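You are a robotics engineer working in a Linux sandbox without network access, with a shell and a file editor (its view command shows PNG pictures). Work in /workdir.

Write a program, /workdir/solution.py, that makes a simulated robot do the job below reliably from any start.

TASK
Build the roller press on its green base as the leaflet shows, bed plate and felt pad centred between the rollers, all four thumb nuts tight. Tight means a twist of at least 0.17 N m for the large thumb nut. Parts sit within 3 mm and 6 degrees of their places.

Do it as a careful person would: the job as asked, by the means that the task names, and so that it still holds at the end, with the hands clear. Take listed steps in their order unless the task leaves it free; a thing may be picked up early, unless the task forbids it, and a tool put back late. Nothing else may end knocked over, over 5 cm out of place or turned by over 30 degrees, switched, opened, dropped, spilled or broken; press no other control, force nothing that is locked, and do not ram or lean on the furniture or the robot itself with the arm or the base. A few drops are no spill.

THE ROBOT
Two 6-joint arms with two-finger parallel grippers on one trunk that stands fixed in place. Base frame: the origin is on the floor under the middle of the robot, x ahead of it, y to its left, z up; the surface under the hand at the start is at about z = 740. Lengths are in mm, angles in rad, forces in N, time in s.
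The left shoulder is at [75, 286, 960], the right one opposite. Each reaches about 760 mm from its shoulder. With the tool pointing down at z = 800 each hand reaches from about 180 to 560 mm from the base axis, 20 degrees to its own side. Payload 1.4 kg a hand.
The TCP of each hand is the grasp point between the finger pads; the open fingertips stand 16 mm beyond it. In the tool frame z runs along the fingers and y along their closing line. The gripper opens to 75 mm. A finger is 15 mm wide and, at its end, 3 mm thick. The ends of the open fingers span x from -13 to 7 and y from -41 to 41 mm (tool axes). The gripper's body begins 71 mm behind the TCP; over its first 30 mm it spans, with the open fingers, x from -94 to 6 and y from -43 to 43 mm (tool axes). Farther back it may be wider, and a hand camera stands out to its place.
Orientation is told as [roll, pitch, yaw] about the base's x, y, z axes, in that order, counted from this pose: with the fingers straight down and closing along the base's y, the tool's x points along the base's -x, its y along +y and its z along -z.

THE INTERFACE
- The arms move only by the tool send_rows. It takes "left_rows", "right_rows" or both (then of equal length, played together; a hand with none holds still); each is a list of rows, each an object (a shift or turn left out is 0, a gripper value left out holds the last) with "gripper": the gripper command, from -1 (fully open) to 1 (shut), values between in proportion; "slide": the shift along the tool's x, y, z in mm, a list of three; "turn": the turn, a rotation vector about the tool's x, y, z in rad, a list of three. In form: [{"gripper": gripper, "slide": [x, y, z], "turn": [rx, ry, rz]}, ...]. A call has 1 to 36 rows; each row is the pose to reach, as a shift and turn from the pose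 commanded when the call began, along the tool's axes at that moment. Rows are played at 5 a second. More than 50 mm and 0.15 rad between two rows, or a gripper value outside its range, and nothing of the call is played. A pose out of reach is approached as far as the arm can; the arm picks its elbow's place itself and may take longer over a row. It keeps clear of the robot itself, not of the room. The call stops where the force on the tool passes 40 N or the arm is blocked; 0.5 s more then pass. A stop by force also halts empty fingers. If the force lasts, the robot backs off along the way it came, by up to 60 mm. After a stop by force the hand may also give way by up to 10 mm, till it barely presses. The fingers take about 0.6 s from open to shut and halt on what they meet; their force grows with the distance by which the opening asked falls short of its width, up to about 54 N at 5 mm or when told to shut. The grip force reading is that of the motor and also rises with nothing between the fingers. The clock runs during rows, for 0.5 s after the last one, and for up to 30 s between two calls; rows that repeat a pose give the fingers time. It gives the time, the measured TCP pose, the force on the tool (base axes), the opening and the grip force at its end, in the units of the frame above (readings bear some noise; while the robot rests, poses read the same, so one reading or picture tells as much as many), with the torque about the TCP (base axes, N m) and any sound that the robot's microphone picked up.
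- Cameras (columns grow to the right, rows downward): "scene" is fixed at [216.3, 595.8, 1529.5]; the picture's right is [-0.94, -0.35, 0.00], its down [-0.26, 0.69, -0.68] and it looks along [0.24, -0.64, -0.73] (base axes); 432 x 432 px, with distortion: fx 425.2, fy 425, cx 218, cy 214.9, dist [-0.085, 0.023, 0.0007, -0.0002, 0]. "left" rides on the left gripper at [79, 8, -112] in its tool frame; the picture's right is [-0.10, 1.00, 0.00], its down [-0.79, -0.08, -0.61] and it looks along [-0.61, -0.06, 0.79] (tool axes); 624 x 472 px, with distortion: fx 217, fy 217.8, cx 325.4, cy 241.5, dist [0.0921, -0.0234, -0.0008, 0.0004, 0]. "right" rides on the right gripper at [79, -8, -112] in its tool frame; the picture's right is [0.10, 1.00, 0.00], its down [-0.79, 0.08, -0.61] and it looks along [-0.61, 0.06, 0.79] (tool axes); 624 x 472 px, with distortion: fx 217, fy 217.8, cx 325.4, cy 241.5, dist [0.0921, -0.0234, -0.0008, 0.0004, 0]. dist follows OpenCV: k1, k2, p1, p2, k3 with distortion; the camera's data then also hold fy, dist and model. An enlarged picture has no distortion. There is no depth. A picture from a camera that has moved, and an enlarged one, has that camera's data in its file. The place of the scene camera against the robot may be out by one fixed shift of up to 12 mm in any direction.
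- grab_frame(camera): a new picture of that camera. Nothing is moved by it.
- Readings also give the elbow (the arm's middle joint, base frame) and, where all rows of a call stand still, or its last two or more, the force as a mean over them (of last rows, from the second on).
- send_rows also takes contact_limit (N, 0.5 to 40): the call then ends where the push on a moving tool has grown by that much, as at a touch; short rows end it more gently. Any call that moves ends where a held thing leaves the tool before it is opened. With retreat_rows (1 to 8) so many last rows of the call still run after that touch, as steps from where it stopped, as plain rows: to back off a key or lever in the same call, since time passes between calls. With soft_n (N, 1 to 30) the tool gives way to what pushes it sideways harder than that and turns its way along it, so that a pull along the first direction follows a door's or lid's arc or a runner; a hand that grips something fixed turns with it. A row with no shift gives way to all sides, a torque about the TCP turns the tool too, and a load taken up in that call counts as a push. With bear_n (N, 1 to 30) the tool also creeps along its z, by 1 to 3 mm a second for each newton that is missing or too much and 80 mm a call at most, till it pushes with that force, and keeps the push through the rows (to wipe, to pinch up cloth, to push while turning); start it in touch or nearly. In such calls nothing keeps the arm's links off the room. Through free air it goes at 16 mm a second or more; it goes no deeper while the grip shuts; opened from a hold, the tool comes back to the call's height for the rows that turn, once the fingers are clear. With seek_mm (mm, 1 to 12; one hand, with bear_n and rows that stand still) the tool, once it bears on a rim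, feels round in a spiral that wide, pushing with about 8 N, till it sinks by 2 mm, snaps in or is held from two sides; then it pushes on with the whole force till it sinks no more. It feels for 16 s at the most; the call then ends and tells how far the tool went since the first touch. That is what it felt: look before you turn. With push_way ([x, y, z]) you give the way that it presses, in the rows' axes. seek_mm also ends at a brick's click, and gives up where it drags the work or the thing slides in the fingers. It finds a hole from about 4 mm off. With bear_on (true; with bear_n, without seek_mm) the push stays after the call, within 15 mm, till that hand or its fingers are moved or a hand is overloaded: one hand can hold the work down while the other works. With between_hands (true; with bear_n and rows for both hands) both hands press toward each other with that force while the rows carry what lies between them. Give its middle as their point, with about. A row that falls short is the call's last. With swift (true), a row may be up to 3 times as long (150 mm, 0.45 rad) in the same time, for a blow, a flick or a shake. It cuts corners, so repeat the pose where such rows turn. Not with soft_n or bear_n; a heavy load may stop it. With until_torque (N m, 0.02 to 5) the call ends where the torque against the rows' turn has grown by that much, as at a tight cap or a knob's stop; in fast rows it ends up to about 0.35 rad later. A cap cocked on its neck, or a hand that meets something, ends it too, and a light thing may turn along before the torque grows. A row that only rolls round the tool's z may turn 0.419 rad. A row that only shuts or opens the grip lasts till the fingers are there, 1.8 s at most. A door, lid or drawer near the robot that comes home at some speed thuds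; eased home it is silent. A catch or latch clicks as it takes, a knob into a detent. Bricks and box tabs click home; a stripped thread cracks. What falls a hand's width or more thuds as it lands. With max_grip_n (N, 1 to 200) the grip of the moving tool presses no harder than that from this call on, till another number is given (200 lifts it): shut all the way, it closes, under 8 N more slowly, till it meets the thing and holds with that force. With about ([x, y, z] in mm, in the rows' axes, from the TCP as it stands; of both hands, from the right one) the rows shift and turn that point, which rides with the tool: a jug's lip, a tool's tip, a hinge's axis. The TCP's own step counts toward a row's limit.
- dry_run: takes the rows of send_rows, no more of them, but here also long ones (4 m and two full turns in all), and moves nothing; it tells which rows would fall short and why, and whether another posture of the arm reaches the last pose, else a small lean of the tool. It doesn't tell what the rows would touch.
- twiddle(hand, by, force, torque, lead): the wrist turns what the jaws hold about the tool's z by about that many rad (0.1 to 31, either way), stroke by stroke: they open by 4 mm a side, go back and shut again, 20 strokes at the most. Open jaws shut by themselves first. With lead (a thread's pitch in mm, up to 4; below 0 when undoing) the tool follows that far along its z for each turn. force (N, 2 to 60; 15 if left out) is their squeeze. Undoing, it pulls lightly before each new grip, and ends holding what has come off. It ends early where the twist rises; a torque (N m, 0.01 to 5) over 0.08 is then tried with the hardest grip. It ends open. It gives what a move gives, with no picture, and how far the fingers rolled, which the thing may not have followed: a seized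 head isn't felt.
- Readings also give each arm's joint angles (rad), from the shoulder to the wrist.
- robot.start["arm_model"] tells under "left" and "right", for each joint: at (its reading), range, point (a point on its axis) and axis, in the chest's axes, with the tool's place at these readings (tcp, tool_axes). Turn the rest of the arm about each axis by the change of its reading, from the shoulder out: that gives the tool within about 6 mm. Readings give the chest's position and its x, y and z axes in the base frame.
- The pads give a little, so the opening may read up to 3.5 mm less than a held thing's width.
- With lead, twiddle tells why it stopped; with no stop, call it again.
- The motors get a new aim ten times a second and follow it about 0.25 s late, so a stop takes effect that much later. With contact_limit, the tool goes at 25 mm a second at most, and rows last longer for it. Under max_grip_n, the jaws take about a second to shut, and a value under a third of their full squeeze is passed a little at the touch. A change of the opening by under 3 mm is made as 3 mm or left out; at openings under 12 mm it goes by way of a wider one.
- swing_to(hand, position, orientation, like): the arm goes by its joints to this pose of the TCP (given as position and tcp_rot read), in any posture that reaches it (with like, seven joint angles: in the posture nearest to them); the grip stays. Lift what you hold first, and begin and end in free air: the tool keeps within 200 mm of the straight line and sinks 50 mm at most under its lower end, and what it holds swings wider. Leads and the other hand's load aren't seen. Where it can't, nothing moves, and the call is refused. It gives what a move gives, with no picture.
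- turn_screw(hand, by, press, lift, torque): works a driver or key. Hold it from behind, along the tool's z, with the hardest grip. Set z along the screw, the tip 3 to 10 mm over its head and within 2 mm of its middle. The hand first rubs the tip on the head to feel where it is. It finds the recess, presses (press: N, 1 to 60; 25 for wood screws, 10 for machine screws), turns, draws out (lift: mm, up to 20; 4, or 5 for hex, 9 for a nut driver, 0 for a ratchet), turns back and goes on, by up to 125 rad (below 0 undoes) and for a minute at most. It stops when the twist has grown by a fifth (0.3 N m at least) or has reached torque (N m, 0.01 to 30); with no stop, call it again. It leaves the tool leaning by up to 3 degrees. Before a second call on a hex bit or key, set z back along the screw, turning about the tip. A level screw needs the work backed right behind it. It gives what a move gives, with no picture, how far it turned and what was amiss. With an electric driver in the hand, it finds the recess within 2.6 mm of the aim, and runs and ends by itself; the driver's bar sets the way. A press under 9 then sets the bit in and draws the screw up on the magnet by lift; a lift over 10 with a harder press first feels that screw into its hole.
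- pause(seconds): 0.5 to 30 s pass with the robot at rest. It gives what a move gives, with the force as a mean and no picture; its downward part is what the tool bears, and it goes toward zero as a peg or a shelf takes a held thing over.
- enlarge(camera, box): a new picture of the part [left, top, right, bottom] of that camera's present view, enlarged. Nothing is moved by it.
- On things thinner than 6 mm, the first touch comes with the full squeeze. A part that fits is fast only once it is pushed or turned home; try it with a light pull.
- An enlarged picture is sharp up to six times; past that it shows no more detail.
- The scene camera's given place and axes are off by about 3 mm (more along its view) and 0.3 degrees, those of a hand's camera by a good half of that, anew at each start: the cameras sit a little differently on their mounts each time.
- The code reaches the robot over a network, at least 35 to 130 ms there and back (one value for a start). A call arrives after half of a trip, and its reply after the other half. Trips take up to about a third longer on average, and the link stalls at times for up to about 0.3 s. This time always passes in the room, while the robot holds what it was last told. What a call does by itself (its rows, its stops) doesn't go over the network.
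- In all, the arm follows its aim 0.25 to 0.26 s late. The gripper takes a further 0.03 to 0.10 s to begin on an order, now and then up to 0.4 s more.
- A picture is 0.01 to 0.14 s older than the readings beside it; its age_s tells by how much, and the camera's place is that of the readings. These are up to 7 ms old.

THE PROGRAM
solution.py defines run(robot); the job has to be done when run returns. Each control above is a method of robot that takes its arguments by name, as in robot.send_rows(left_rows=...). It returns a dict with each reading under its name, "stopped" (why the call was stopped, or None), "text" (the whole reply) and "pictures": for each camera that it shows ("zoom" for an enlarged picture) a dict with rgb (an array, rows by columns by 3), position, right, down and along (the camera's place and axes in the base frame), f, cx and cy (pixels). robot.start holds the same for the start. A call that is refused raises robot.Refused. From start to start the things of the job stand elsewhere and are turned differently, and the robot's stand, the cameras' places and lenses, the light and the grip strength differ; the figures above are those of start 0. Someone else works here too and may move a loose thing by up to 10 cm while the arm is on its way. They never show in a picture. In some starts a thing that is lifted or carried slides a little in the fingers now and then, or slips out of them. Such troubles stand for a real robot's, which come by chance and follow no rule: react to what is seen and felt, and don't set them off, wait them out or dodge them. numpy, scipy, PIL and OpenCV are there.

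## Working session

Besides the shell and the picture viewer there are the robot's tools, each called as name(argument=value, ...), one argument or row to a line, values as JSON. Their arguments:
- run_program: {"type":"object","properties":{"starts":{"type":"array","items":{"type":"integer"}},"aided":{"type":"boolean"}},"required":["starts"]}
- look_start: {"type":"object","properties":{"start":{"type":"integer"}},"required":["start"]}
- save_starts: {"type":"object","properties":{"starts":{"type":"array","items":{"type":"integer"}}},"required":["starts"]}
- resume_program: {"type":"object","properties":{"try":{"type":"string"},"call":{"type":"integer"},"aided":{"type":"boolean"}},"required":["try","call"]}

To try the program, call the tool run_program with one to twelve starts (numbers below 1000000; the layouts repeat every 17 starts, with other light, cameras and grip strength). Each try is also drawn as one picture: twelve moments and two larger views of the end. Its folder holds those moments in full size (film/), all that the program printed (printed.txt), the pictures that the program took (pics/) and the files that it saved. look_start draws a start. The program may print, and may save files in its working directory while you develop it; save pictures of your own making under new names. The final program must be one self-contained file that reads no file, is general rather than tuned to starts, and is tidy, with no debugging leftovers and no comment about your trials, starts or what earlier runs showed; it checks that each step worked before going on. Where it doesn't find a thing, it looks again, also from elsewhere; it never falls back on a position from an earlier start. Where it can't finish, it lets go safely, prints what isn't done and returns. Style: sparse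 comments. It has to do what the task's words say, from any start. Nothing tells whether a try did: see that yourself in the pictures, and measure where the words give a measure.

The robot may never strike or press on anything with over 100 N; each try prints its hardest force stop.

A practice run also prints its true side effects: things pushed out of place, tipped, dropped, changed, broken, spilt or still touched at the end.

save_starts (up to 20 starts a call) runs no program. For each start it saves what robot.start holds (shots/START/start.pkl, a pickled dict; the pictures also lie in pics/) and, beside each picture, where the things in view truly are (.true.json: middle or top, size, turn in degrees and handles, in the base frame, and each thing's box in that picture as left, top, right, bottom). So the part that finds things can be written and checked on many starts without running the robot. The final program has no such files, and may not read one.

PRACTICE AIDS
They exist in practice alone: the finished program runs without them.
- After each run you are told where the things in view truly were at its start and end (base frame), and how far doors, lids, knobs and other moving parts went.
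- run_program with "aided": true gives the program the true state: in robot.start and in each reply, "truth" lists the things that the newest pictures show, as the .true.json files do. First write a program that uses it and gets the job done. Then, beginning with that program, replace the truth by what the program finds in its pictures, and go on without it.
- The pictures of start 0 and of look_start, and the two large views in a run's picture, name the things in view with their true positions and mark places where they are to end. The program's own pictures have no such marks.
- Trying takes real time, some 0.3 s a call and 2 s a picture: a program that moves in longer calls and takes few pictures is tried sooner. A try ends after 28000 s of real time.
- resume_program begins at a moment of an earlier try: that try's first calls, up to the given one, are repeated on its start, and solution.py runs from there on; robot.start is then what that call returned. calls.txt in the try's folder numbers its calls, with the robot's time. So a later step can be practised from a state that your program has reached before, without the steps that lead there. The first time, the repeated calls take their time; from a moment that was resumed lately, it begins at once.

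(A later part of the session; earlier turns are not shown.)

View /workdir/runs/053_start1022/film.png

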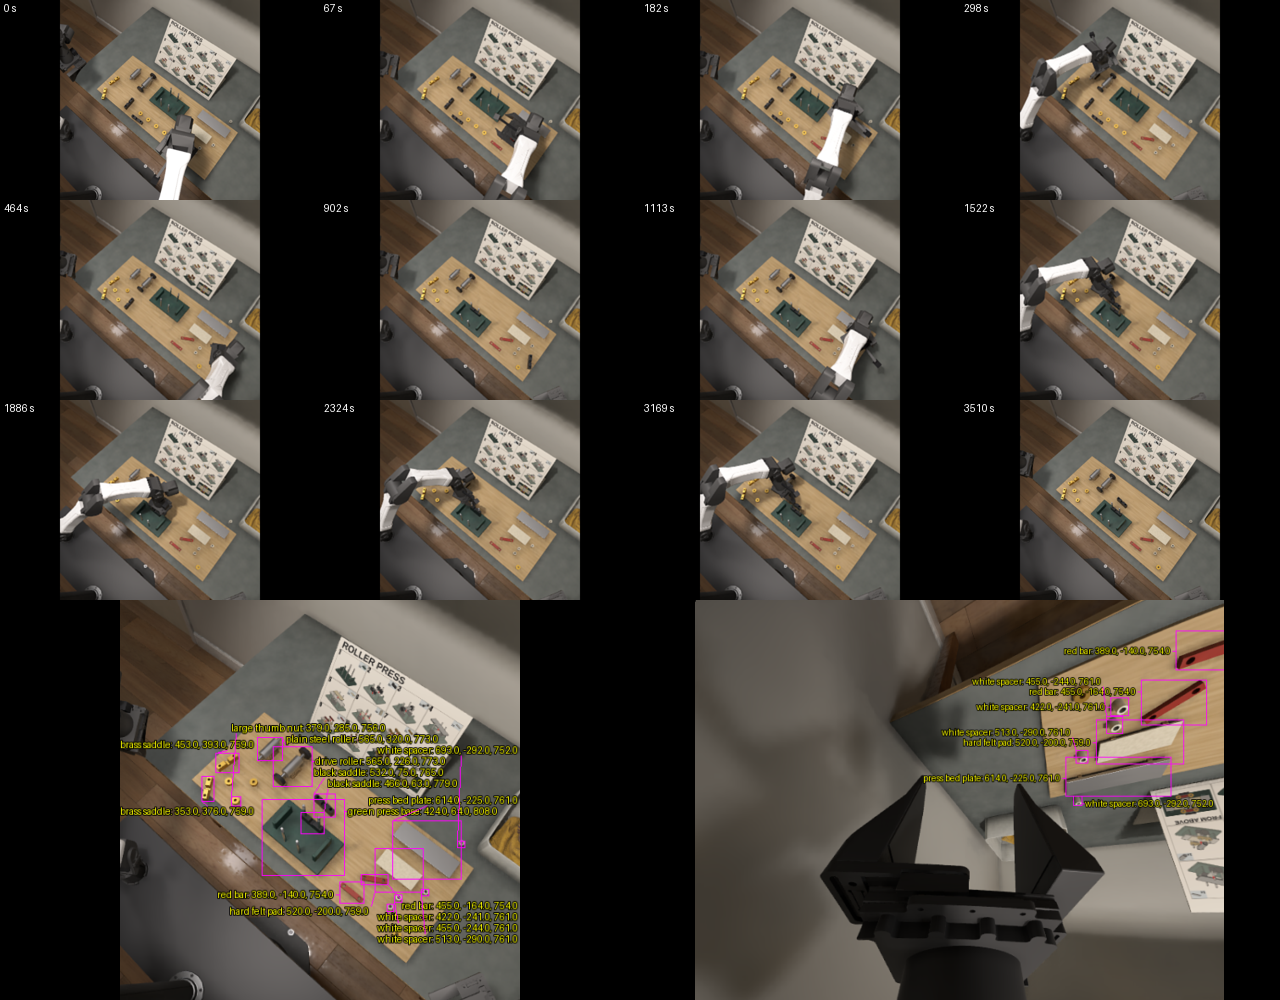

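```bash
cd /workdir && cat src/h_builder.py
```

```text
# ---------------------------------------------------------------- the work

# How far above its seat a part meets its guides, if these are not the studs, and how finely it is set down.
ENTRY = {DRIVE: 21, PLAIN: 13, PLATE: 6, FELT: 0}
BED = np.array([(x, y, 63) for x in (-110, -95, -60, 60, 95, 110) for y in (-22, 0, 22)])
SLOP = {DRIVE: (2, .7), PLAIN: (2, .7), PLATE: (.5, 1), FELT: (.5, .5)}
# Where to aim in turn at a guide that isn't met: along the camera's line of sight and across it.
ASIDES = [(0, 0), (2, 0), (-2, 0), (0, 2.5), (0, -2.5), (4, 0), (-4, 0)]


class Builder:
    def __init__(self, robot):
        self.robot, self.arms = robot, [Arm(robot, name) for name in ('left', 'right')]
        self.arms[0].other, self.arms[1].other = self.arms[::-1]
        self.base = Thing(BASE, shift(500, 50, BOARD) @ turn(Z, PI / 2))
        self.bench = Bench([self.base], self.base.pose, np.array([900., 900]))
        self.built, self.missing, self.last_seen = {}, [kind for kind, _ in STEPS], []
        self.turned, self.tight, self.troubled, self.base_lost = {}, {}, False, False

    # Moving

    def travel(self, arm, goal, grip=None, **options):
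        for other in self.arms:
            if other is not arm and np.abs(other.q - other.parked()).max() > 0.15:
                self.drive(other, other.parked(), hold=0)
        self.drive(arm, goal, grip, **options)

    def drive(self, arm, goal, grip=None, **options):
        if slack(goal) < -0.08:
            raise Trouble(f'the {arm.name} arm does not reach there')
        if arm.unsure:
            arm.swing(arm.ease())
        arm.bias, goal = BIAS, goal.clip(LOW + 0.04, HIGH - 0.04)
        reason = arm.glide(arm.route(goal, self.bench, grip), grip=grip, **options)
        if reason:
            raise Trouble(f'the {arm.name} arm did not get there: {reason}')
        if options.get('hold') != 0 and (np.abs(arm.aim - arm.ease()) > 2 * LAG + 0.012).any():
            note('  DESYNC', (arm.aim - arm.ease()) * 1000)
            arm.swing(arm.ease())
            arm.glide([goal])

    def look_at(self, points, distance):
        """Brings a camera over these points; gives its arm, if either can."""
        for arm in sorted(self.arms, key=lambda a: a.side * (30 - points[:, Y].mean())):
            for q in arm.vantages(points, self.bench, distance)[:1]:
                self.travel(arm, q, 75)
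                return arm

    # Looking

    def find_base(self):
        shape = Covered(self.base, self.built)
        pose = spot_base(lambda points: scene_view(self.robot, points), shape)
        for x, y in itertools.product((480, 380), (50, 200, -100)):
            if pose is None:
                arm = self.look_at(np.array([[x, y, BOARD]]), 380)
                pose = arm and spot_base(arm.look, shape)
        if pose is None:
            raise Trouble('the base is nowhere to be seen')
        self.move_base(pose @ turn(Z, PI * (pose[:2, X] @ self.base.pose[:2, X] < 0)))

    def check_base(self):
        """Takes the base's place from a sight from above."""
        arm = self.look_at(carry(self.base.pose, BASE_CORNERS), 300)
        if arm:
            self.move_base(self.sight_base(arm)[0])
        self.base_lost = False

    def move_base(self, pose):
        self.base.pose = shift(*pose[:2, 3], BOARD) @ turn(Z, heading(pose))
        for part, seat in self.built.items():
            part.pose = self.base.pose @ seat

    def calibrate(self):
        """Learns the faults of the arms from sights of the base."""
        sights = []
        for arm in self.arms:
            seen = 0
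            for q in calibration_poses(arm, self.base.pose, 14):
                self.travel(arm, q, hold=3)
                view = arm.look(carry(self.base.pose, BASE_CORNERS), margin=40 if seen < 2 else 12)
                reach, roll, keep = ((0.22, 0.2, 6), (0.15, 0.2, 6), (0.15, 0.04, 3), (0.07, 0.04, 3))[min(seen, 3)]
                poses = sweep(view, BASE.shape, self.base.pose, reach * view.f, roll, keep=keep)
                fit = max((Fit([view], BASE.shape, T) for T in poses), key=lambda f: f.score, default=None)
                if fit and fit.score > 0.62:
                    sights.append(sight(arm, view, fit))
                    self.base.pose, misses = calibrate(self.arms, self.base.pose, sights)
                    seen += 1
                note('    calib', arm.name, fit and fit.score)
                if seen == 9:
                    break
            if seen < 6:
                raise Trouble(f'the {arm.name} camera does not make out the base')
        note(' misses', misses.max(), self.base.pose[:3, 3], heading(self.base.pose))

    def lookouts(self):
        offsets = [(60, 100), (-130, 100), (-130, 320), (40, 320)]
        return [self.base.pose[:3, 3] + [x, side * y, 0] for side in (-1, 1) for x, y in offsets]

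    def survey(self):
        """Finds the board and all loose parts afresh."""
        self.bench.things = [t for t in self.bench.things if t not in self.loose()]
        self.missing, self.bench.clutter = [kind for kind, _ in STEPS[len(self.built):]], 90
        views, places = {arm: [] for arm in self.arms}, self.lookouts()
        for place in places:
            arm = self.look_at(place[None], 370)
            if arm:
                views[arm].append(arm.look())
        votes = 0
        for arm, mine in views.items():
            arm.wood = wood_colour(mine, self.base.pose)
            for view in mine:
                view.wood = arm.wood
                votes += wood_votes(view, self.base.pose)
        self.bench.board, self.bench.half = board_outline(votes)
        self.search(places[::-1])
        self.bench.clutter = 0

    def search(self, places, expected=False):
        """Looks for the missing parts: at these places, where there are hints, then all over the table."""
        bench, hints, visits = self.bench, [], []
        P = grid(BOARD, 90).reshape(-1, 3)
        rest = sorted(P[bench.inward(P) > -55], key=lambda p: norm(p - places[0]))
        rest = [(p[None], None) for p in self.lookouts()] + [(p[None], p) for p in rest]
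        places = [(p[None], p if expected else None) for p in places]
        while self.missing:
            open_hints = [(rating, t) for rating, t in hints if t.kind in self.missing
                          and sum(norm(t.pose[:3, 3] - p) < 25 for p in visits) < 2
                          and min(u.gap(t.kind, t.pose, 3) for u in bench.parts()) > -4]
            if places:
                points, blind = places.pop(0)
            elif open_hints:
                thing = max(open_hints, key=lambda h: h[0])[1]
                points, blind = carry(thing.pose, thing.kind.corners), thing.pose[:3, 3]
                visits.append(blind)
            elif rest:
                points, blind = rest.pop(0)
            else:
                return note(' NOT FOUND', [kind.name for kind in self.missing])
            note('  look', points.mean(0), blind is not None, [k.name[:7] for k in self.missing[:5]], len(self.missing))
            arm = self.look_at(points, 340 if blind is None else 290)
            if arm:
                scan(arm.look(), lambda points: arm.look(points, detail=2.2), bench, self.missing, hints, blind)

    def refit(self, arm, part):
        """Fits a part that should lie where it was last seen. Gives how far off it was."""
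        kind = part.kind
        view = arm.look(carry(part.pose, kind.corners * (1 + 12 / kind.half)), detail=1.3 * kind.detail)
        view = view.coarser(1.3 * kind.detail * norm(part.pose[:3, 3] - view.eye) / view.f)
        others = blockers(view, [t for t in self.bench.parts() if t is not part])
        fit = settle(view, part, others, 10)
        rating = judge(view, kind, fit.pose, others)[0]
        show(view, kind, fit, others, 'refit')
        note('   refit', fit.score, rating, (fit.pose - part.pose)[:3, 3], to_vector(inv(part.pose) @ fit.pose)[3:])
        if max(rating, fit.score - 0.2) < LIKELY:
            self.take_off(part)
            self.lose(part)
            raise Trouble(f'the {kind.name} is not where it was')
        before, part.pose = part.pose, grounded(view, self.bench, Thing(kind, fit.pose, part.flat))
        return norm((part.pose - before)[:3, 3])

    def inspect(self, arm, skew=0.):
        """Fits the held part where it sits in the fingers."""
        kind, T = arm.held.kind, arm.tool() @ arm.held.pose
        view = arm.look(carry(T, kind.corners * (1 + 8 / kind.half)), detail=1.5 * kind.detail)
        view = view.coarser(1.5 * kind.detail * norm(T[:3, 3] - view.eye) / view.f)
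        tool = arm.tool()
        T = tool @ arm.held.pose
        fit = held_fit(view, arm.held, tool, skew)
        show(view, kind, fit, (), 'held')
        note('   held', fit.score, *np.split(to_vector(inv(T) @ fit.pose), 2), arm.width)
        if fit.score > 0.45:
            arm.held.pose = inv(tool) @ fit.pose

    def sight_base(self, arm, part=None):
        """Where the base is, as this hand sees it from here, and that view."""
        B = self.base.pose
        view = arm.look(carry(B, np.vstack([BASE_CORNERS] + [BED] * (len(self.built) > 2))))
        shape = Covered(self.base, self.built)
        others = blockers(view, [t for t in self.bench.things if t not in (self.base, *self.built)]
                          + [part] * bool(part))
        for poses, reach, doubt in (([B], 7, [2, 2, 1.5, .005, .005, .008]),
                                    (spun(B, np.linspace(-.2, .2, 11)), 40, [30, 30, 1.5, .005, .005, .2])):
            fit = max((Fit([view], shape, T, doubt, others, guess=B)
                       for T in search(view, shape, poses, reach, others, 2) + [B]), key=lambda f: f.score)
            show(view, BASE, fit, others, 'base')
            note('   base', fit.score, *np.split(to_vector(inv(B) @ fit.pose), 2))
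            if fit.score > 0.5:
                if norm(carry(fit.pose, BASE.corners) - carry(B, BASE.corners), axis=1).max() > 8:
                    self.move_base(fit.pose)
                return fit.pose, view
        self.base_lost = True
        raise Trouble('the base is not where it was')

    # Handling

    def take_off(self, part):
        """Takes a part off the bench's list; its stand stays."""
        self.bench.things.remove(part)
        stand, p = PROPPED.get(part.kind), part.pose[:3, 3]
        if stand and 1 < p[Z] - BOARD - part.kind.half[Z] < 14 and all(t.kind is not stand for t in self.bench.things):
            self.bench.things.append(Thing(stand, shift(*p[:2], BOARD + stand.half[Z]) @ turn(Z, heading(part.pose))))

    def lose(self, part):
        self.missing.append(part.kind)
        self.last_seen.append(np.r_[part.pose[:2, 3], BOARD])

    def pick(self, arm, part, grasp, width, opening, twist):
        kind, skew = part.kind, twist[Z]

        def tool():
            return twisted(part.pose @ grasp, twist, pads(part.pose @ grasp))

        self.travel(arm, arm.solve(lifted(tool(), HOVER)), opening)
        self.refit(arm, part)
        T, tip = tool(), np.array([0, 0, 12.])
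        above = carry(part.pose, kind.cloud[:, :3])[:, Z].max() - carry(T, hand_points(opening))[:, Z].min() + 4
        across = np.clip((opening - width) / 8, 0.4, 1.5)
        arm.glide(arm.solve(lifted(T, np.array([HOVER - 10, above]))), step=20)
        arm.align(lifted(T, above), tip, [across, 1.5, 3, .03, .03, .02], heading(T, Y))
        arm.line(T, step=12)
        arm.align(T, tip, [2, 2, 1.2, .04, .04, .04], tries=3)
        arm.grip(0, max_grip_n=kind.squeeze)
        note('   gripped', arm.width, arm.get('gripper_force'), *np.split(to_vector(inv(T) @ arm.tool()), 2))
        self.take_off(part)
        if not -4 < arm.width - width < 3 + 25 * norm(twist):
            arm.grip(opening)
            self.lose(part)
            raise Trouble(f'the fingers missed the {kind.name}')
        held = inv(grasp)
        held[[X, Z], 3] = (inv(arm.tool()) @ T @ held)[[X, Z], 3]
        arm.held, arm.load, arm.pinch = Thing(kind, held), kind.mass, min(arm.width, width)
        rise = BOARD + STUD_TOP + 10 - carry(part.pose, kind.corners)[:, Z].min()
        arm.line(raised(arm.tool(), max(HOVER, rise * self.base.covers(part))), step=20)
        self.inspect(arm, skew)

    def release(self, arm, part, opening, height):
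        part.pose, part.flat = arm.tool() @ arm.held.pose, True
        arm.held, arm.load = None, 0.
        self.bench.things.append(part)
        arm.grip(opening)
        T = arm.tool()
        arm.glide(arm.solve(raised(T, np.linspace(0, height, 6)[1:])), step=16)

    def set_down(self, arm, part, T, opening):
        """Lowers the tool to a pose at which the held part stands on the board, and lets go."""
        arm.line(T, step=12)
        arm.align(T, arm.held.pose[:3, 3], [5, 5, 1, .03, .03, .2], tries=3)
        level = T @ arm.held.pose
        self.release(arm, part, opening, HOVER)
        part.pose = shift(*(part.pose - level)[:2, 3], self.bench.sunk(part.kind, level)) @ level

    def put(self, arm, part, stop, choice):
        """Sets the held part down on the board."""
        twin = part.kind.twins[stop.twins[choice]]
        place = stop.pose @ twin
        self.travel(arm, arm.solve(raised(place @ inv(arm.held.pose), HOVER)))
        self.inspect(arm)
        self.set_down(arm, part, place @ inv(arm.held.pose), stop.openings[choice])
        part.pose = part.pose @ inv(twin)

    def mount(self, arm, part, stop, choice, seat):
        """Brings the held part to its seat on the base."""
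        kind, seat = part.kind, seat @ part.kind.twins[stop.twins[choice]]
        top = STUD_TOP + kind.half[Z] - seat[Z, 3]
        entry, bottom = max(ENTRY.get(kind, top), stop.drop), np.r_[0, 0, -kind.half[Z]] @ seat[:3, :3]
        slop = np.array([.45, .45, 2.5, .015, .015, 0.5 if kind in (SPACER, NUT) else .01])

        def tool(height):
            return raised(B @ seat, height) @ inv(arm.held.pose)

        def height():
            return carry(inv(B) @ arm.tool() @ arm.held.pose, bottom)[Z] + kind.half[Z] - seat[Z, 3]

        def off():
            return to_vector(inv(B @ seat) @ arm.tool() @ arm.held.pose)[:2]

        def enter(aside):
            dip = jacobian(chain(arm.q + arm.faults[0]), carry(inv(arm.foot) @ arm.tool(), point))[:3, 1]
            x, y = unit((carry(arm.tool(), point) - arm.camera()[:3, 3])[:2])
            aside = np.array([[x, -y], [y, x]]) @ aside
            over = shift(*(4 * dip[:2] / dip[Z] + aside)) @ tool(entry + 4)
            miss = arm.align(over, point, slop)
            check(self, arm, part, 'aligned')
            goal = max(entry - 9, stop.drop)
            arm.nudge(np.array([0, (goal - height()) / dip[Z], 0, 0, 0, 0]))
            note('   entered', miss, height() - entry, off())
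            if goal + 3 < height() > entry - 5:
                self.wiggle(arm, shift(*aside) @ tool(height() - 7), point, kind not in (SPACER, NUT))
                note('   WIGGLED', height() - entry, off())
< truncated lines 292-406 >
....built[part][Z, 3]) @ turn(Z, PI * (place[X, X] < 0))
        if kind is FELT:
            G = raised(G, place[Z, 3] - kind.half[Z] - carry(G, hand_points(width))[:, Z].min())
        self.travel(arm, arm.solve(raised(self.base.pose @ G, top)), opening)
        B, tip = self.sight_base(arm)[0], np.array([0, 0, 12.])
        arm.glide(arm.solve(raised(B @ G, np.linspace(top, 0, 6))), step=16)
        for _ in range(4):
            arm.align(B @ G, tip, [1.5, 1, .6, .03, .03, .02], heading(B), 5)
            arm.grip(0, max_grip_n=kind.squeeze)
            note('   gripped', arm.width, *np.split(to_vector(inv(B @ G) @ arm.tool()), 2))
            if -3 < arm.width - width < 0.8:
                held = inv(G) @ place
                held[[X, Z], 3] = (inv(arm.tool()) @ B @ place)[[X, Z], 3]
                arm.load = kind.mass
                T = raised(B @ seat @ inv(held), 1.5)
                arm.line(T)
                arm.align(T, held[:3, 3], np.r_[SLOP[kind], 1, .02, .02, .02], heading(B))
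                note('   moved', *np.split(to_vector(inv(B @ seat) @ arm.tool() @ held), 2))
                break
            G = raised(G, 1.7 * np.sign(arm.width - width))
            arm.grip(opening)
        arm.load, part.pose = 0., self.base.pose @ seat
        arm.grip(opening)
        arm.glide(arm.solve(raised(arm.tool(), np.linspace(0, top, 6)[1:])), step=16)

    def convey(self, parts, goals):
        """Takes one of these parts the cheapest way to one of its goals.
        Gives the last move, which is still to be ended."""
        kind = parts[0].kind
        for relayed in (False, True):
            cost, moves, part = min((plan(self.arms, self.bench, t, goals(t), relayed) + (t,) for t in parts),
                                    key=lambda p: p[0])
            if cost < GOOD.get(kind, 6):
                break
        note(' plan', cost, part.pose[:3, 3], describe(moves))
        if not moves:
            self.fetch(parts[RNG.integers(len(parts))], goals)
            raise Trouble(f'the {kind.name} lay awkwardly')
        for arm, start, taking, stop, leaving in moves:
            part.pose = part.pose @ kind.twins[start.twins[taking]]
            self.pick(arm, part, *start.pinch(taking))
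            if stop is moves[-1][3]:
                return arm, part, stop, leaving
            self.put(arm, part, stop, leaving)

    def fetch(self, part, goals):
        """Gets a part out of an awkward place, or a thing beside it out of the way."""
        arm = self.look_at(carry(part.pose, part.kind.corners), 120 + 100 * (1 + (part.kind in PROPPED)))
        if arm and self.refit(arm, part) > 5:
            return
        gaps = {t: t.gap(part.kind, part.pose, 3) for t in self.loose() if t.kind not in PROPPED and t is not part}
        beside = sorted((t for t in gaps if gaps[t] < 70), key=gaps.get)
        bare = Bench([t for t in self.bench.things if t not in beside], self.bench.board, self.bench.half)
        things = [part] + [t for t in beside if gaps[t] < 30]
        for _, start, choice, _, _ in plan(self.arms, bare, part, goals(part), True)[1][:1] if beside else ():
            T = lifted(start.tools[choice], start.heights)
            things.insert(0, min(beside, key=lambda t: min(clearance(T, start.openings[choice], [t]).min(), gaps[t])))
        for thing in things:
            cost, arm, pinch = odd_grasp(self.arms, self.bench, thing)
            if cost < 14:
                note(' fetch', thing.kind.name, cost, arm.name, pinch[1:], pads(pinch[0]), np.degrees(np.arccos(-(thing.pose @ pinch[0])[Z, Z])))
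                self.pick(arm, thing, *pinch)
                return self.lay_down(arm, [thing])
        self.drag(part)

    def drag(self, part):
        """Presses on a part that can't be taken and draws it nearer."""
        arm, T, way = drag_way(self.arms, self.bench, part)
        if arm:
            note(' drag', arm.name, way, T[:3, 3], np.degrees(np.arccos(-T[Z, Z])), arm.solve(T))
            self.travel(arm, arm.solve(raised(T, 25)), 30)
            T = inv(part.pose) @ T
            self.refit(arm, part)
            T = part.pose @ T
            arm.grip(0)
            arm.line(raised(T, 5), step=12)
            arm.align(raised(T, 4), FINGER[0, 0] * AXES[Z], [1.5, 1.5, 2, .05, .05, .05], tries=5)
            arm.load = -0.2 - part.kind.mass
            arm.line(T, step=12)
            note('   pressed', (arm.tool() - T)[:3, 3], arm.get('wrist_force'))
            arm.line(shift(*way) @ T, T, step=10)
            note('   dragged', (arm.tool() - shift(*way) @ T)[:3, 3], arm.get('wrist_force'))
            arm.load = 0.
            arm.line(raised(arm.tool(), 30), step=20)
        self.take_off(part)
        part.pose = shift(*way) @ part.pose if arm else part.pose
        self.lose(part)

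    def loose(self):
        return [t for t in self.bench.parts() if t is not self.base and t not in self.built]

    def deliver(self, kind, seat):
        """Takes a loose part of this kind to a seat."""
        if self.bench.clutter or all(t.kind is not kind for t in self.loose()):
            self.survey()
        loose = [t for t in self.loose() if t.kind is kind]
        if not loose:
            raise Trouble(f'no {kind.name} is to be found')
        loose = [t for t in loose if norm((t.pose - self.base.pose @ seat)[:2, 3]) < 10] or loose
        arm, part, stop, choice = self.convey(
            loose, lambda t: seat_stops(self.arms, self.bench, t, self.base.pose, seat))
        self.mount(arm, part, stop, choice, seat)
        self.verify(arm, part, seat)

    def tighten(self, nut):
        """Runs a nut down stroke by stroke and pulls it tight."""
        nut.pose = self.base.pose @ self.built[nut]
        arm, tools = strokes(self.arms, self.bench, nut)
        if arm is None:
            raise Trouble('no room to turn a nut')
        self.turned.setdefault(nut, 0.)
        if nut in self.tight:
            tools = tools[max(0, len(tools) // 2 - 4):][:9]
        at, own = len(tools) // 2, inv(self.base.pose) @ tools
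        self.travel(arm, arm.solve(raised(tools[at], 35)), 40)
        tools = self.sight_base(arm)[0] @ own
        note(' strokes', arm.name, STROKE_STEP * (len(tools) - 1), round(np.degrees(np.arccos(-tools[0, Z, Z]))))
        stopped, good, trim, limit = nut in self.tight, 0, 1., self.turned[nut] + 60
        arm.line(raised(tools[at], 5), step=12)
        while good < 2:
            if self.turned[nut] > limit:
                raise Trouble('a nut does not get tight')
            way = raised(tools, 5 * max(0, 1 - self.turned[nut] / 35))
            arm.glide(arm.solve(raised(way[max(at - 1, 0)::-1], trim)), step=110, swift=True, hold=1)
            # Fingertips that rub on the bar would feign a tight nut.
            low = (way[0] - arm.tool())[Z, 3]
            trim = np.clip(trim + 0.6 * low, -4, 9)
            if abs(low) > (1.5 if stopped else 3):
                arm.align(way[0], PADS, [3, 3, 1, .06, .06, .2], tries=4)
            arm.grip(0, max_grip_n=200 if stopped else 40)
            if abs(arm.width - 22.5) > 2.5:
                raise Trouble('the fingers missed a nut')
            if stopped:
                twist = self.pull(arm, way[0], way[4])
                stopped, good = twist > 0.2, (good + 1) * (twist > 0.33)
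            else:
                arm.load = -0.25 * (self.turned[nut] < 3)
                stopped = arm.glide(arm.solve(way[1:]), step=90, swift=True, hold=1, until_torque=0.18)
                arm.load = 0.
            at = np.abs(to_vector(inv(tools) @ arm.tool())[:, 3:]).sum(1).argmin()
            note('    stroke', self.turned[nut] + STROKE_STEP * max(at, 2), low, (arm.tool() - tools[at])[:3, 3], arm.get('torque'), good)
            self.turned[nut] += STROKE_STEP * max(at, 2)
            arm.grip(40)
            if arm.unsure:
                arm.swing(arm.ease())
        arm.line(raised(arm.tool(), 40), step=16)
        check(self, arm, nut, 'tight')
        self.tight[nut] = twist

    def pull(self, arm, start, end):
        """Turns a nut in small steps. Gives the highest twist, which falls when the fingers slip over its ribs."""
        twist = 0.
        for q in arm.solve(between(start, end, np.arange(1, 9) / 8)):
            if twist < 0.48:
                arm.glide([q])
                twist = max(twist, arm.get('torque')[Z])
                note('     pull', arm.get('torque'), arm.get('wrist_force'), (arm.aim - arm.ease()) * 1000)
        return twist

    def draw_near(self):
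        """Slides the base nearer with both hands, if it stands far off."""
        goal = site(self.arms, self.bench, self.base)
        note(' site', goal is not None and (goal - self.base.pose)[:2, 3])
        if goal is None:
            return
        reserved = sweeping(self.base, goal)
        for part in in_the_way(self.bench, self.base, goal):
            self.put(*self.convey(
                [part], lambda t: resting_stops(self.arms, self.bench, t, t.kind.rests[:1], reserved)))
        B, grips = self.base.pose, wall_grips(self.arms, self.bench, self.base, goal)
        if not grips:
            return
        for arm, G in grips.items():
            (self.drive if arm.side < 0 else self.travel)(arm, arm.solve(raised(B @ G, 80)), 28)
            T = self.sight_base(arm)[0] @ G
            arm.glide(arm.solve(raised(T, np.array([60, 40, 22]))), step=20)
            arm.align(raised(T, 22), [0, 0, 12.], [1.5, 1.5, 3, .03, .03, .03], tries=3)
            arm.line(T, step=12)
            arm.grip(0, max_grip_n=200)
            if abs(arm.width - 9.6) > 3:
                raise Trouble('the fingers missed the wall of the base')
            grips[arm] = inv(B) @ arm.tool()

        def lead(poses, load):
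            aims = {}
            for arm, G in grips.items():
                arm.load, q = load, arm.solve(poses @ G)
                aims[arm] = (q + arm.droop(q) + LAG * np.tanh((q[-1] - arm.q) / 0.005))[np.r_[:len(q), -1, -1]]
            perform(aims)
            return between(*(arm.tool() @ inv(G) for arm, G in grips.items()), 0.5)

        now = lead(raised(B, np.linspace(0, 5, 4)), 0.9)
        now = lead(raised(between(B, goal, np.linspace(0, 1, 22)), 5), 0.9)
        self.move_base(now)
        lead(raised(self.base.pose, np.zeros(2)), 0.)
        perform({arm: [arm.ease()] * 3 for arm in grips}, 28, 1)
        for arm in grips:
            arm.line(raised(arm.tool(), 80), step=20)
        self.drive(arm, arm.parked())
        self.check_base()
        note(' slid', (self.base.pose - B)[:2, 3])

    def free_hands(self):
        """Gets the hands clear and empty."""
        for arm in self.arms:
            if arm.held and not arm.pinch:
                self.lose(Thing(arm.held.kind, arm.tool() @ arm.held.pose))
                arm.held = None
            if not arm.held:
                arm.load = 0.
                arm.grip(max(arm.width + 6, 16))
            T = arm.tool()
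            rise = BOARD + STUD_TOP + 50 - carry(T, hand_points(arm.width))[:, Z].min()
            if rise > 5:
                arm.glide(arm.solve(raised(T, np.linspace(0, rise, 8)[1:])), step=20)
            arm.unsure = True
        for arm in self.arms:
            if arm.held:
                self.lay_down(arm)

    def recover(self):
        """Frees the hands after a trouble, and finds what has gone astray."""
        self.free_hands()
        if self.base_lost:
            try:
                self.check_base()
            except Trouble:
                self.find_base()
                self.check_base()
        if self.last_seen:
            places, self.last_seen = self.last_seen, []
            self.search(places, expected=True)

    def lay_down(self, arm, avoid=()):
        """Puts the held part on a free spot, on the side that is now lowest."""
        kind, now = arm.held.kind, arm.tool() @ arm.held.pose
        ups = (np.array(kind.rests)[:, None] @ kind.twins)[..., Z, :3].reshape(-1, 3)
        up = now[:3, :3] @ ups[(ups @ now[Z, :3]).argmax()]
        now = to_pose(np.r_[0, 0, 0, np.cross(up, AXES[Z]) * np.arccos(min(up[Z], 1)) / max(norm(up[:2]), 1e-9)]) @ now
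        low = min((carry(now, kind.cloud[:, :3])[:, Z] - kind.cloud[:, 3]).min(),
                  carry(now @ inv(arm.held.pose), hand_points(arm.width + 12))[:, Z].min() - 1)
        T = free_place(arm, self.bench, frame(now[:3, :3], [0, 0, BOARD + now[Z, 3] - low + 0.5]), avoid)
        self.travel(arm, arm.solve(raised(T, HOVER)))
        self.set_down(arm, Thing(kind, now), T, min(arm.width + 12, 75))

    def persist(self, step, *arguments, tries=10):
        """Does a step, and again after a trouble."""
        for attempt in range(tries):
            note('STEP', step.__name__, getattr(arguments[0], 'name', '') if arguments else '', max(a.reply['clock'] for a in self.arms))
            try:
                if self.troubled:
                    self.recover()
                self.troubled = False
                return step(*arguments)
            except (Trouble, ValueError, self.robot.Refused) as trouble:
                note(' TROUBLE', trouble)
                self.troubled = True
                if attempt == tries - 1:
                    raise Trouble(trouble) from None
                print(f'Trying again: {trouble}.')

    def prepare(self):
        for arm in self.arms:
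            arm.swing(arm.parked())
        self.bench.clutter = 90
        for step in (self.find_base, self.calibrate, self.survey):
            self.persist(step, tries=3)

    def build(self):
        if not self.built:
            with suppress(Trouble):
                self.persist(self.draw_near, tries=4)
        flip = turn(Z, PI * (self.base.pose[X, Y] < 0))
        for kind, seat in STEPS[len(self.built):]:
            self.persist(self.deliver, kind, flip @ seat)
            if kind in (PLATE, FELT, PLAIN):
                self.persist(self.centre, tries=4)
            if kind is NUT:
                self.persist(self.tighten, list(self.built)[-1], tries=4)
        for nut in list(self.built)[-4:]:
            self.persist(self.tighten, nut, tries=4)
        self.persist(self.centre, tries=4)

    def withdraw(self):
        self.free_hands()
        for arm in self.arms:
            self.drive(arm, arm.parked())

    def report(self, trouble):
        left = [kind.name for kind, _ in STEPS[len(self.built):]]
        print(f'Stopped: {trouble}. Not mounted: {", ".join(left) or "nothing"}.',
              f'Nuts not tight: {4 - len(self.tight)}.')


def run(robot):
    builder = Builder(robot)
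    try:
        builder.prepare()
        builder.build()
        print('The press is built. Twist at the nuts:', *(f'{t:.2f}' for t in builder.tight.values()), 'N m.')
    except (Trouble, robot.Refused) as trouble:
        builder.report(trouble)
    for _ in range(3):
        with suppress(Trouble, robot.Refused):
            return builder.withdraw()
```

```bash
cd /workdir && sed -n 285,412p src/h_builder.py
```

```text
            goal = max(entry - 9, stop.drop)
            arm.nudge(np.array([0, (goal - height()) / dip[Z], 0, 0, 0, 0]))
            note('   entered', miss, height() - entry, off())
            if goal + 3 < height() > entry - 5:
                self.wiggle(arm, shift(*aside) @ tool(height() - 7), point, kind not in (SPACER, NUT))
                note('   WIGGLED', height() - entry, off())
            while height() < goal + 6 and goal > stop.drop:
                goal = max(goal - (12 if height() > entry - 7 else 32), stop.drop)
                arm.line(tool(goal), step=14)
                if height() > goal + 6:
                    self.wiggle(arm, tool(max(goal - 2, height() - 12)), point, kind not in (SPACER, NUT))
                    arm.line(tool(goal), step=14)
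                    note('   WIGGLED again', goal, height(), off())
            return height() < stop.drop + min(6, entry - stop.drop - 2)

        B = self.base.pose
        self.travel(arm, arm.solve(tool(top + 22)))
        for attempt, aside in enumerate(ASIDES):
            arm.line(tool(top + 6), step=12)
            self.inspect(arm)
            B, _ = self.sight_base(arm, Thing(kind, arm.tool() @ arm.held.pose))
            point = carry(arm.held.pose, bottom)
            if entry < top or norm(off()) > 6:
                arm.line(tool(top + 6), step=12)
                arm.align(tool(top + 6), point, 2.5 * slop, tries=2)
                arm.line(tool(entry + 4 * (entry > stop.drop)), step=12)
            if entry == stop.drop or enter(aside) or kind is PLATE and attempt > 1 and height() < entry + 3:
                break
        else:
            raise Trouble(f'the {kind.name} does not go to its seat')
        if kind is RED and stop.drop < 10:
            self.wiggle(arm, tool(stop.drop - 5), point, True)
            arm.line(tool(stop.drop - 3), step=12)
        if kind in SLOP:
            arm.align(tool(max(stop.drop, 2)), point, np.r_[SLOP[kind], 1.5, .02, .02, .02], heading(B))
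        note('   seated', height() - stop.drop, off(), ((arm.aim - arm.ease()) * 1000).round())
        self.release(arm, part, stop.openings[choice], top + 15 - stop.drop)
        part.pose = raised(self.base.pose @ seat, THREAD * (kind is NUT))
        check(self, arm, part, 'released')

    def wiggle(self, arm, T, point, twist):
        """Leads the held part round in a widening spiral about a pose that lies beyond what it rests on."""
        t = np.linspace(0, 6 * PI, 37)[1:]
        r = np.minimum(1 + t / 4.5, 4)
        path = shift(r * np.cos(t), r * np.sin(t)) @ spun(T, 0.025 * twist * np.sin(2.4 * t), carry(T, point))
        arm.glide(arm.solve(path), step=3.2)

    def measure(self, part, view, B):
        """The pose on the base of a part that sits near its seat, or None if the view doesn't tell."""
        kind, T = part.kind, B @ inv(self.base.pose) @ part.pose
        others = [(t.kind.shape, B @ inv(self.base.pose) @ t.pose, 0.3)
                  for t in (self.base, *self.built) if t is not part]
        doubt = np.array([22, 8, .05, .001, .001, .1] if kind in SHEETS else [1.5, 1.5, 1.5, .03, .03, .03])
        starts = [T] + search(view, kind.shape, [T], 8, others, 1) + scatter(view, kind.shape, T, doubt, others, 8)
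        fit = best_fit(view, kind.shape, starts, doubt, others)
        if kind is PLATE and part is list(self.built)[-1]:
            perched = [best_fit(view, kind.shape, [raised(fit.pose, 2.6) @ turn(X, a)], doubt, others)
                       for a in (0.092, -0.092)]
            fit = max([fit] + perched, key=lambda f: support(view, kind.shape, f.pose, others)[0])
        show(view, kind, fit, others, 'verify')
        note('   measure', fit.score, support(view, kind.shape, fit.pose, others)[0], fit.count, *np.split(to_vector(inv(T) @ fit.pose), 2))
        return inv(B) @ fit.pose if fit.score > 0.45 and fit.count > 15 else None

    def verify(self, arm, part, seat):
        """Makes sure that a part sits on the base."""
        kind, meant, place = part.kind, inv(self.base.pose) @ part.pose, None
        for attempt in range(3):
            if attempt:
                arm = self.look_at(carry(part.pose, kind.corners), 240) or arm
            B, view = self.sight_base(arm)
            place = self.measure(part, view, B)
            if place is not None and norm((place - meant)[:3, 3]) < (25 if kind in SHEETS else 3):
                self.built[part] = seat
                return
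        if place is None:
            self.bench.things.remove(part)
            self.lose(part)
        else:
            part.pose = self.base.pose @ place
        raise Trouble(f'the {kind.name} is not in its place')

    def centre(self):
        """Measures the plate and the felt from above and shifts them till both lie in the middle."""
        sheets = [t for t in self.built if t.kind in SHEETS]
        for attempt in range(6):
            arm = self.look_at(carry(self.base.pose, BED), 270)
            if arm is None:
                raise Trouble('no sight of the plate')
            B, view = self.sight_base(arm)
            for part in sheets[::-1]:
                place = self.measure(part, view, B)
                if place is None:
                    raise Trouble(f'the {part.kind.name} is not to be made out')
                part.pose = self.base.pose @ place
                note('  sheet', place[:3, 3], np.sin(heading(place)))
                check(self, arm, part, 'centre')
            astray = [t for t in sheets if self.astray(t, 0.15 * attempt)]
            if not astray:
                return
            self.adjust(astray[0])
        raise Trouble('the plate and the felt are not centred')

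    def astray(self, sheet, grace):
        """Whether a sheet is off the middle, or the bare plate reaches over a guide post."""
        place = inv(self.base.pose) @ sheet.pose
        off, askew = (place - self.built[sheet])[:3, 3], abs(place[Y, X])
        bare = list(self.built)[-1].kind is PLATE
        return norm(off) > 1.7 + grace or askew > 0.07 or bare and abs(off[Y]) + 72 * askew > 1.25 + grace / 3

    def adjust(self, part):
        """Shifts a sheet that lies on the press to the middle, by what was measured."""
        kind, top = part.kind, STUD_TOP + 15 - self.built[part][Z, 3]
        start = Stop(self.arms, self.bench, part, part.pose, np.linspace(0, top, 5))
        _, moves = cheapest(start, [start], [], kind.risks)
        note(' adjust', describe(moves))
        if not moves:
            raise Trouble(f'no way to shift the {kind.name}')
        arm, _, choice = moves[0][:3]
        opening, width = start.openings[choice], start.widths[choice]
        place, G = (inv(self.base.pose) @ T for T in (part.pose, start.tools[choice]))
        seat = shift(0, 0, self.built[part][Z, 3]) @ turn(Z, PI * (place[X, X] < 0))
        if kind is FELT:
            G = raised(G, place[Z, 3] - kind.half[Z] - carry(G, hand_points(width))[:, Z].min())
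        self.travel(arm, arm.solve(raised(self.base.pose @ G, top)), opening)
        B, tip = self.sight_base(arm)[0], np.array([0, 0, 12.])
        arm.glide(arm.solve(raised(B @ G, np.linspace(top, 0, 6))), step=16)
        for _ in range(4):
            arm.align(B @ G, tip, [1.5, 1, .6, .03, .03, .02], heading(B), 5)
```

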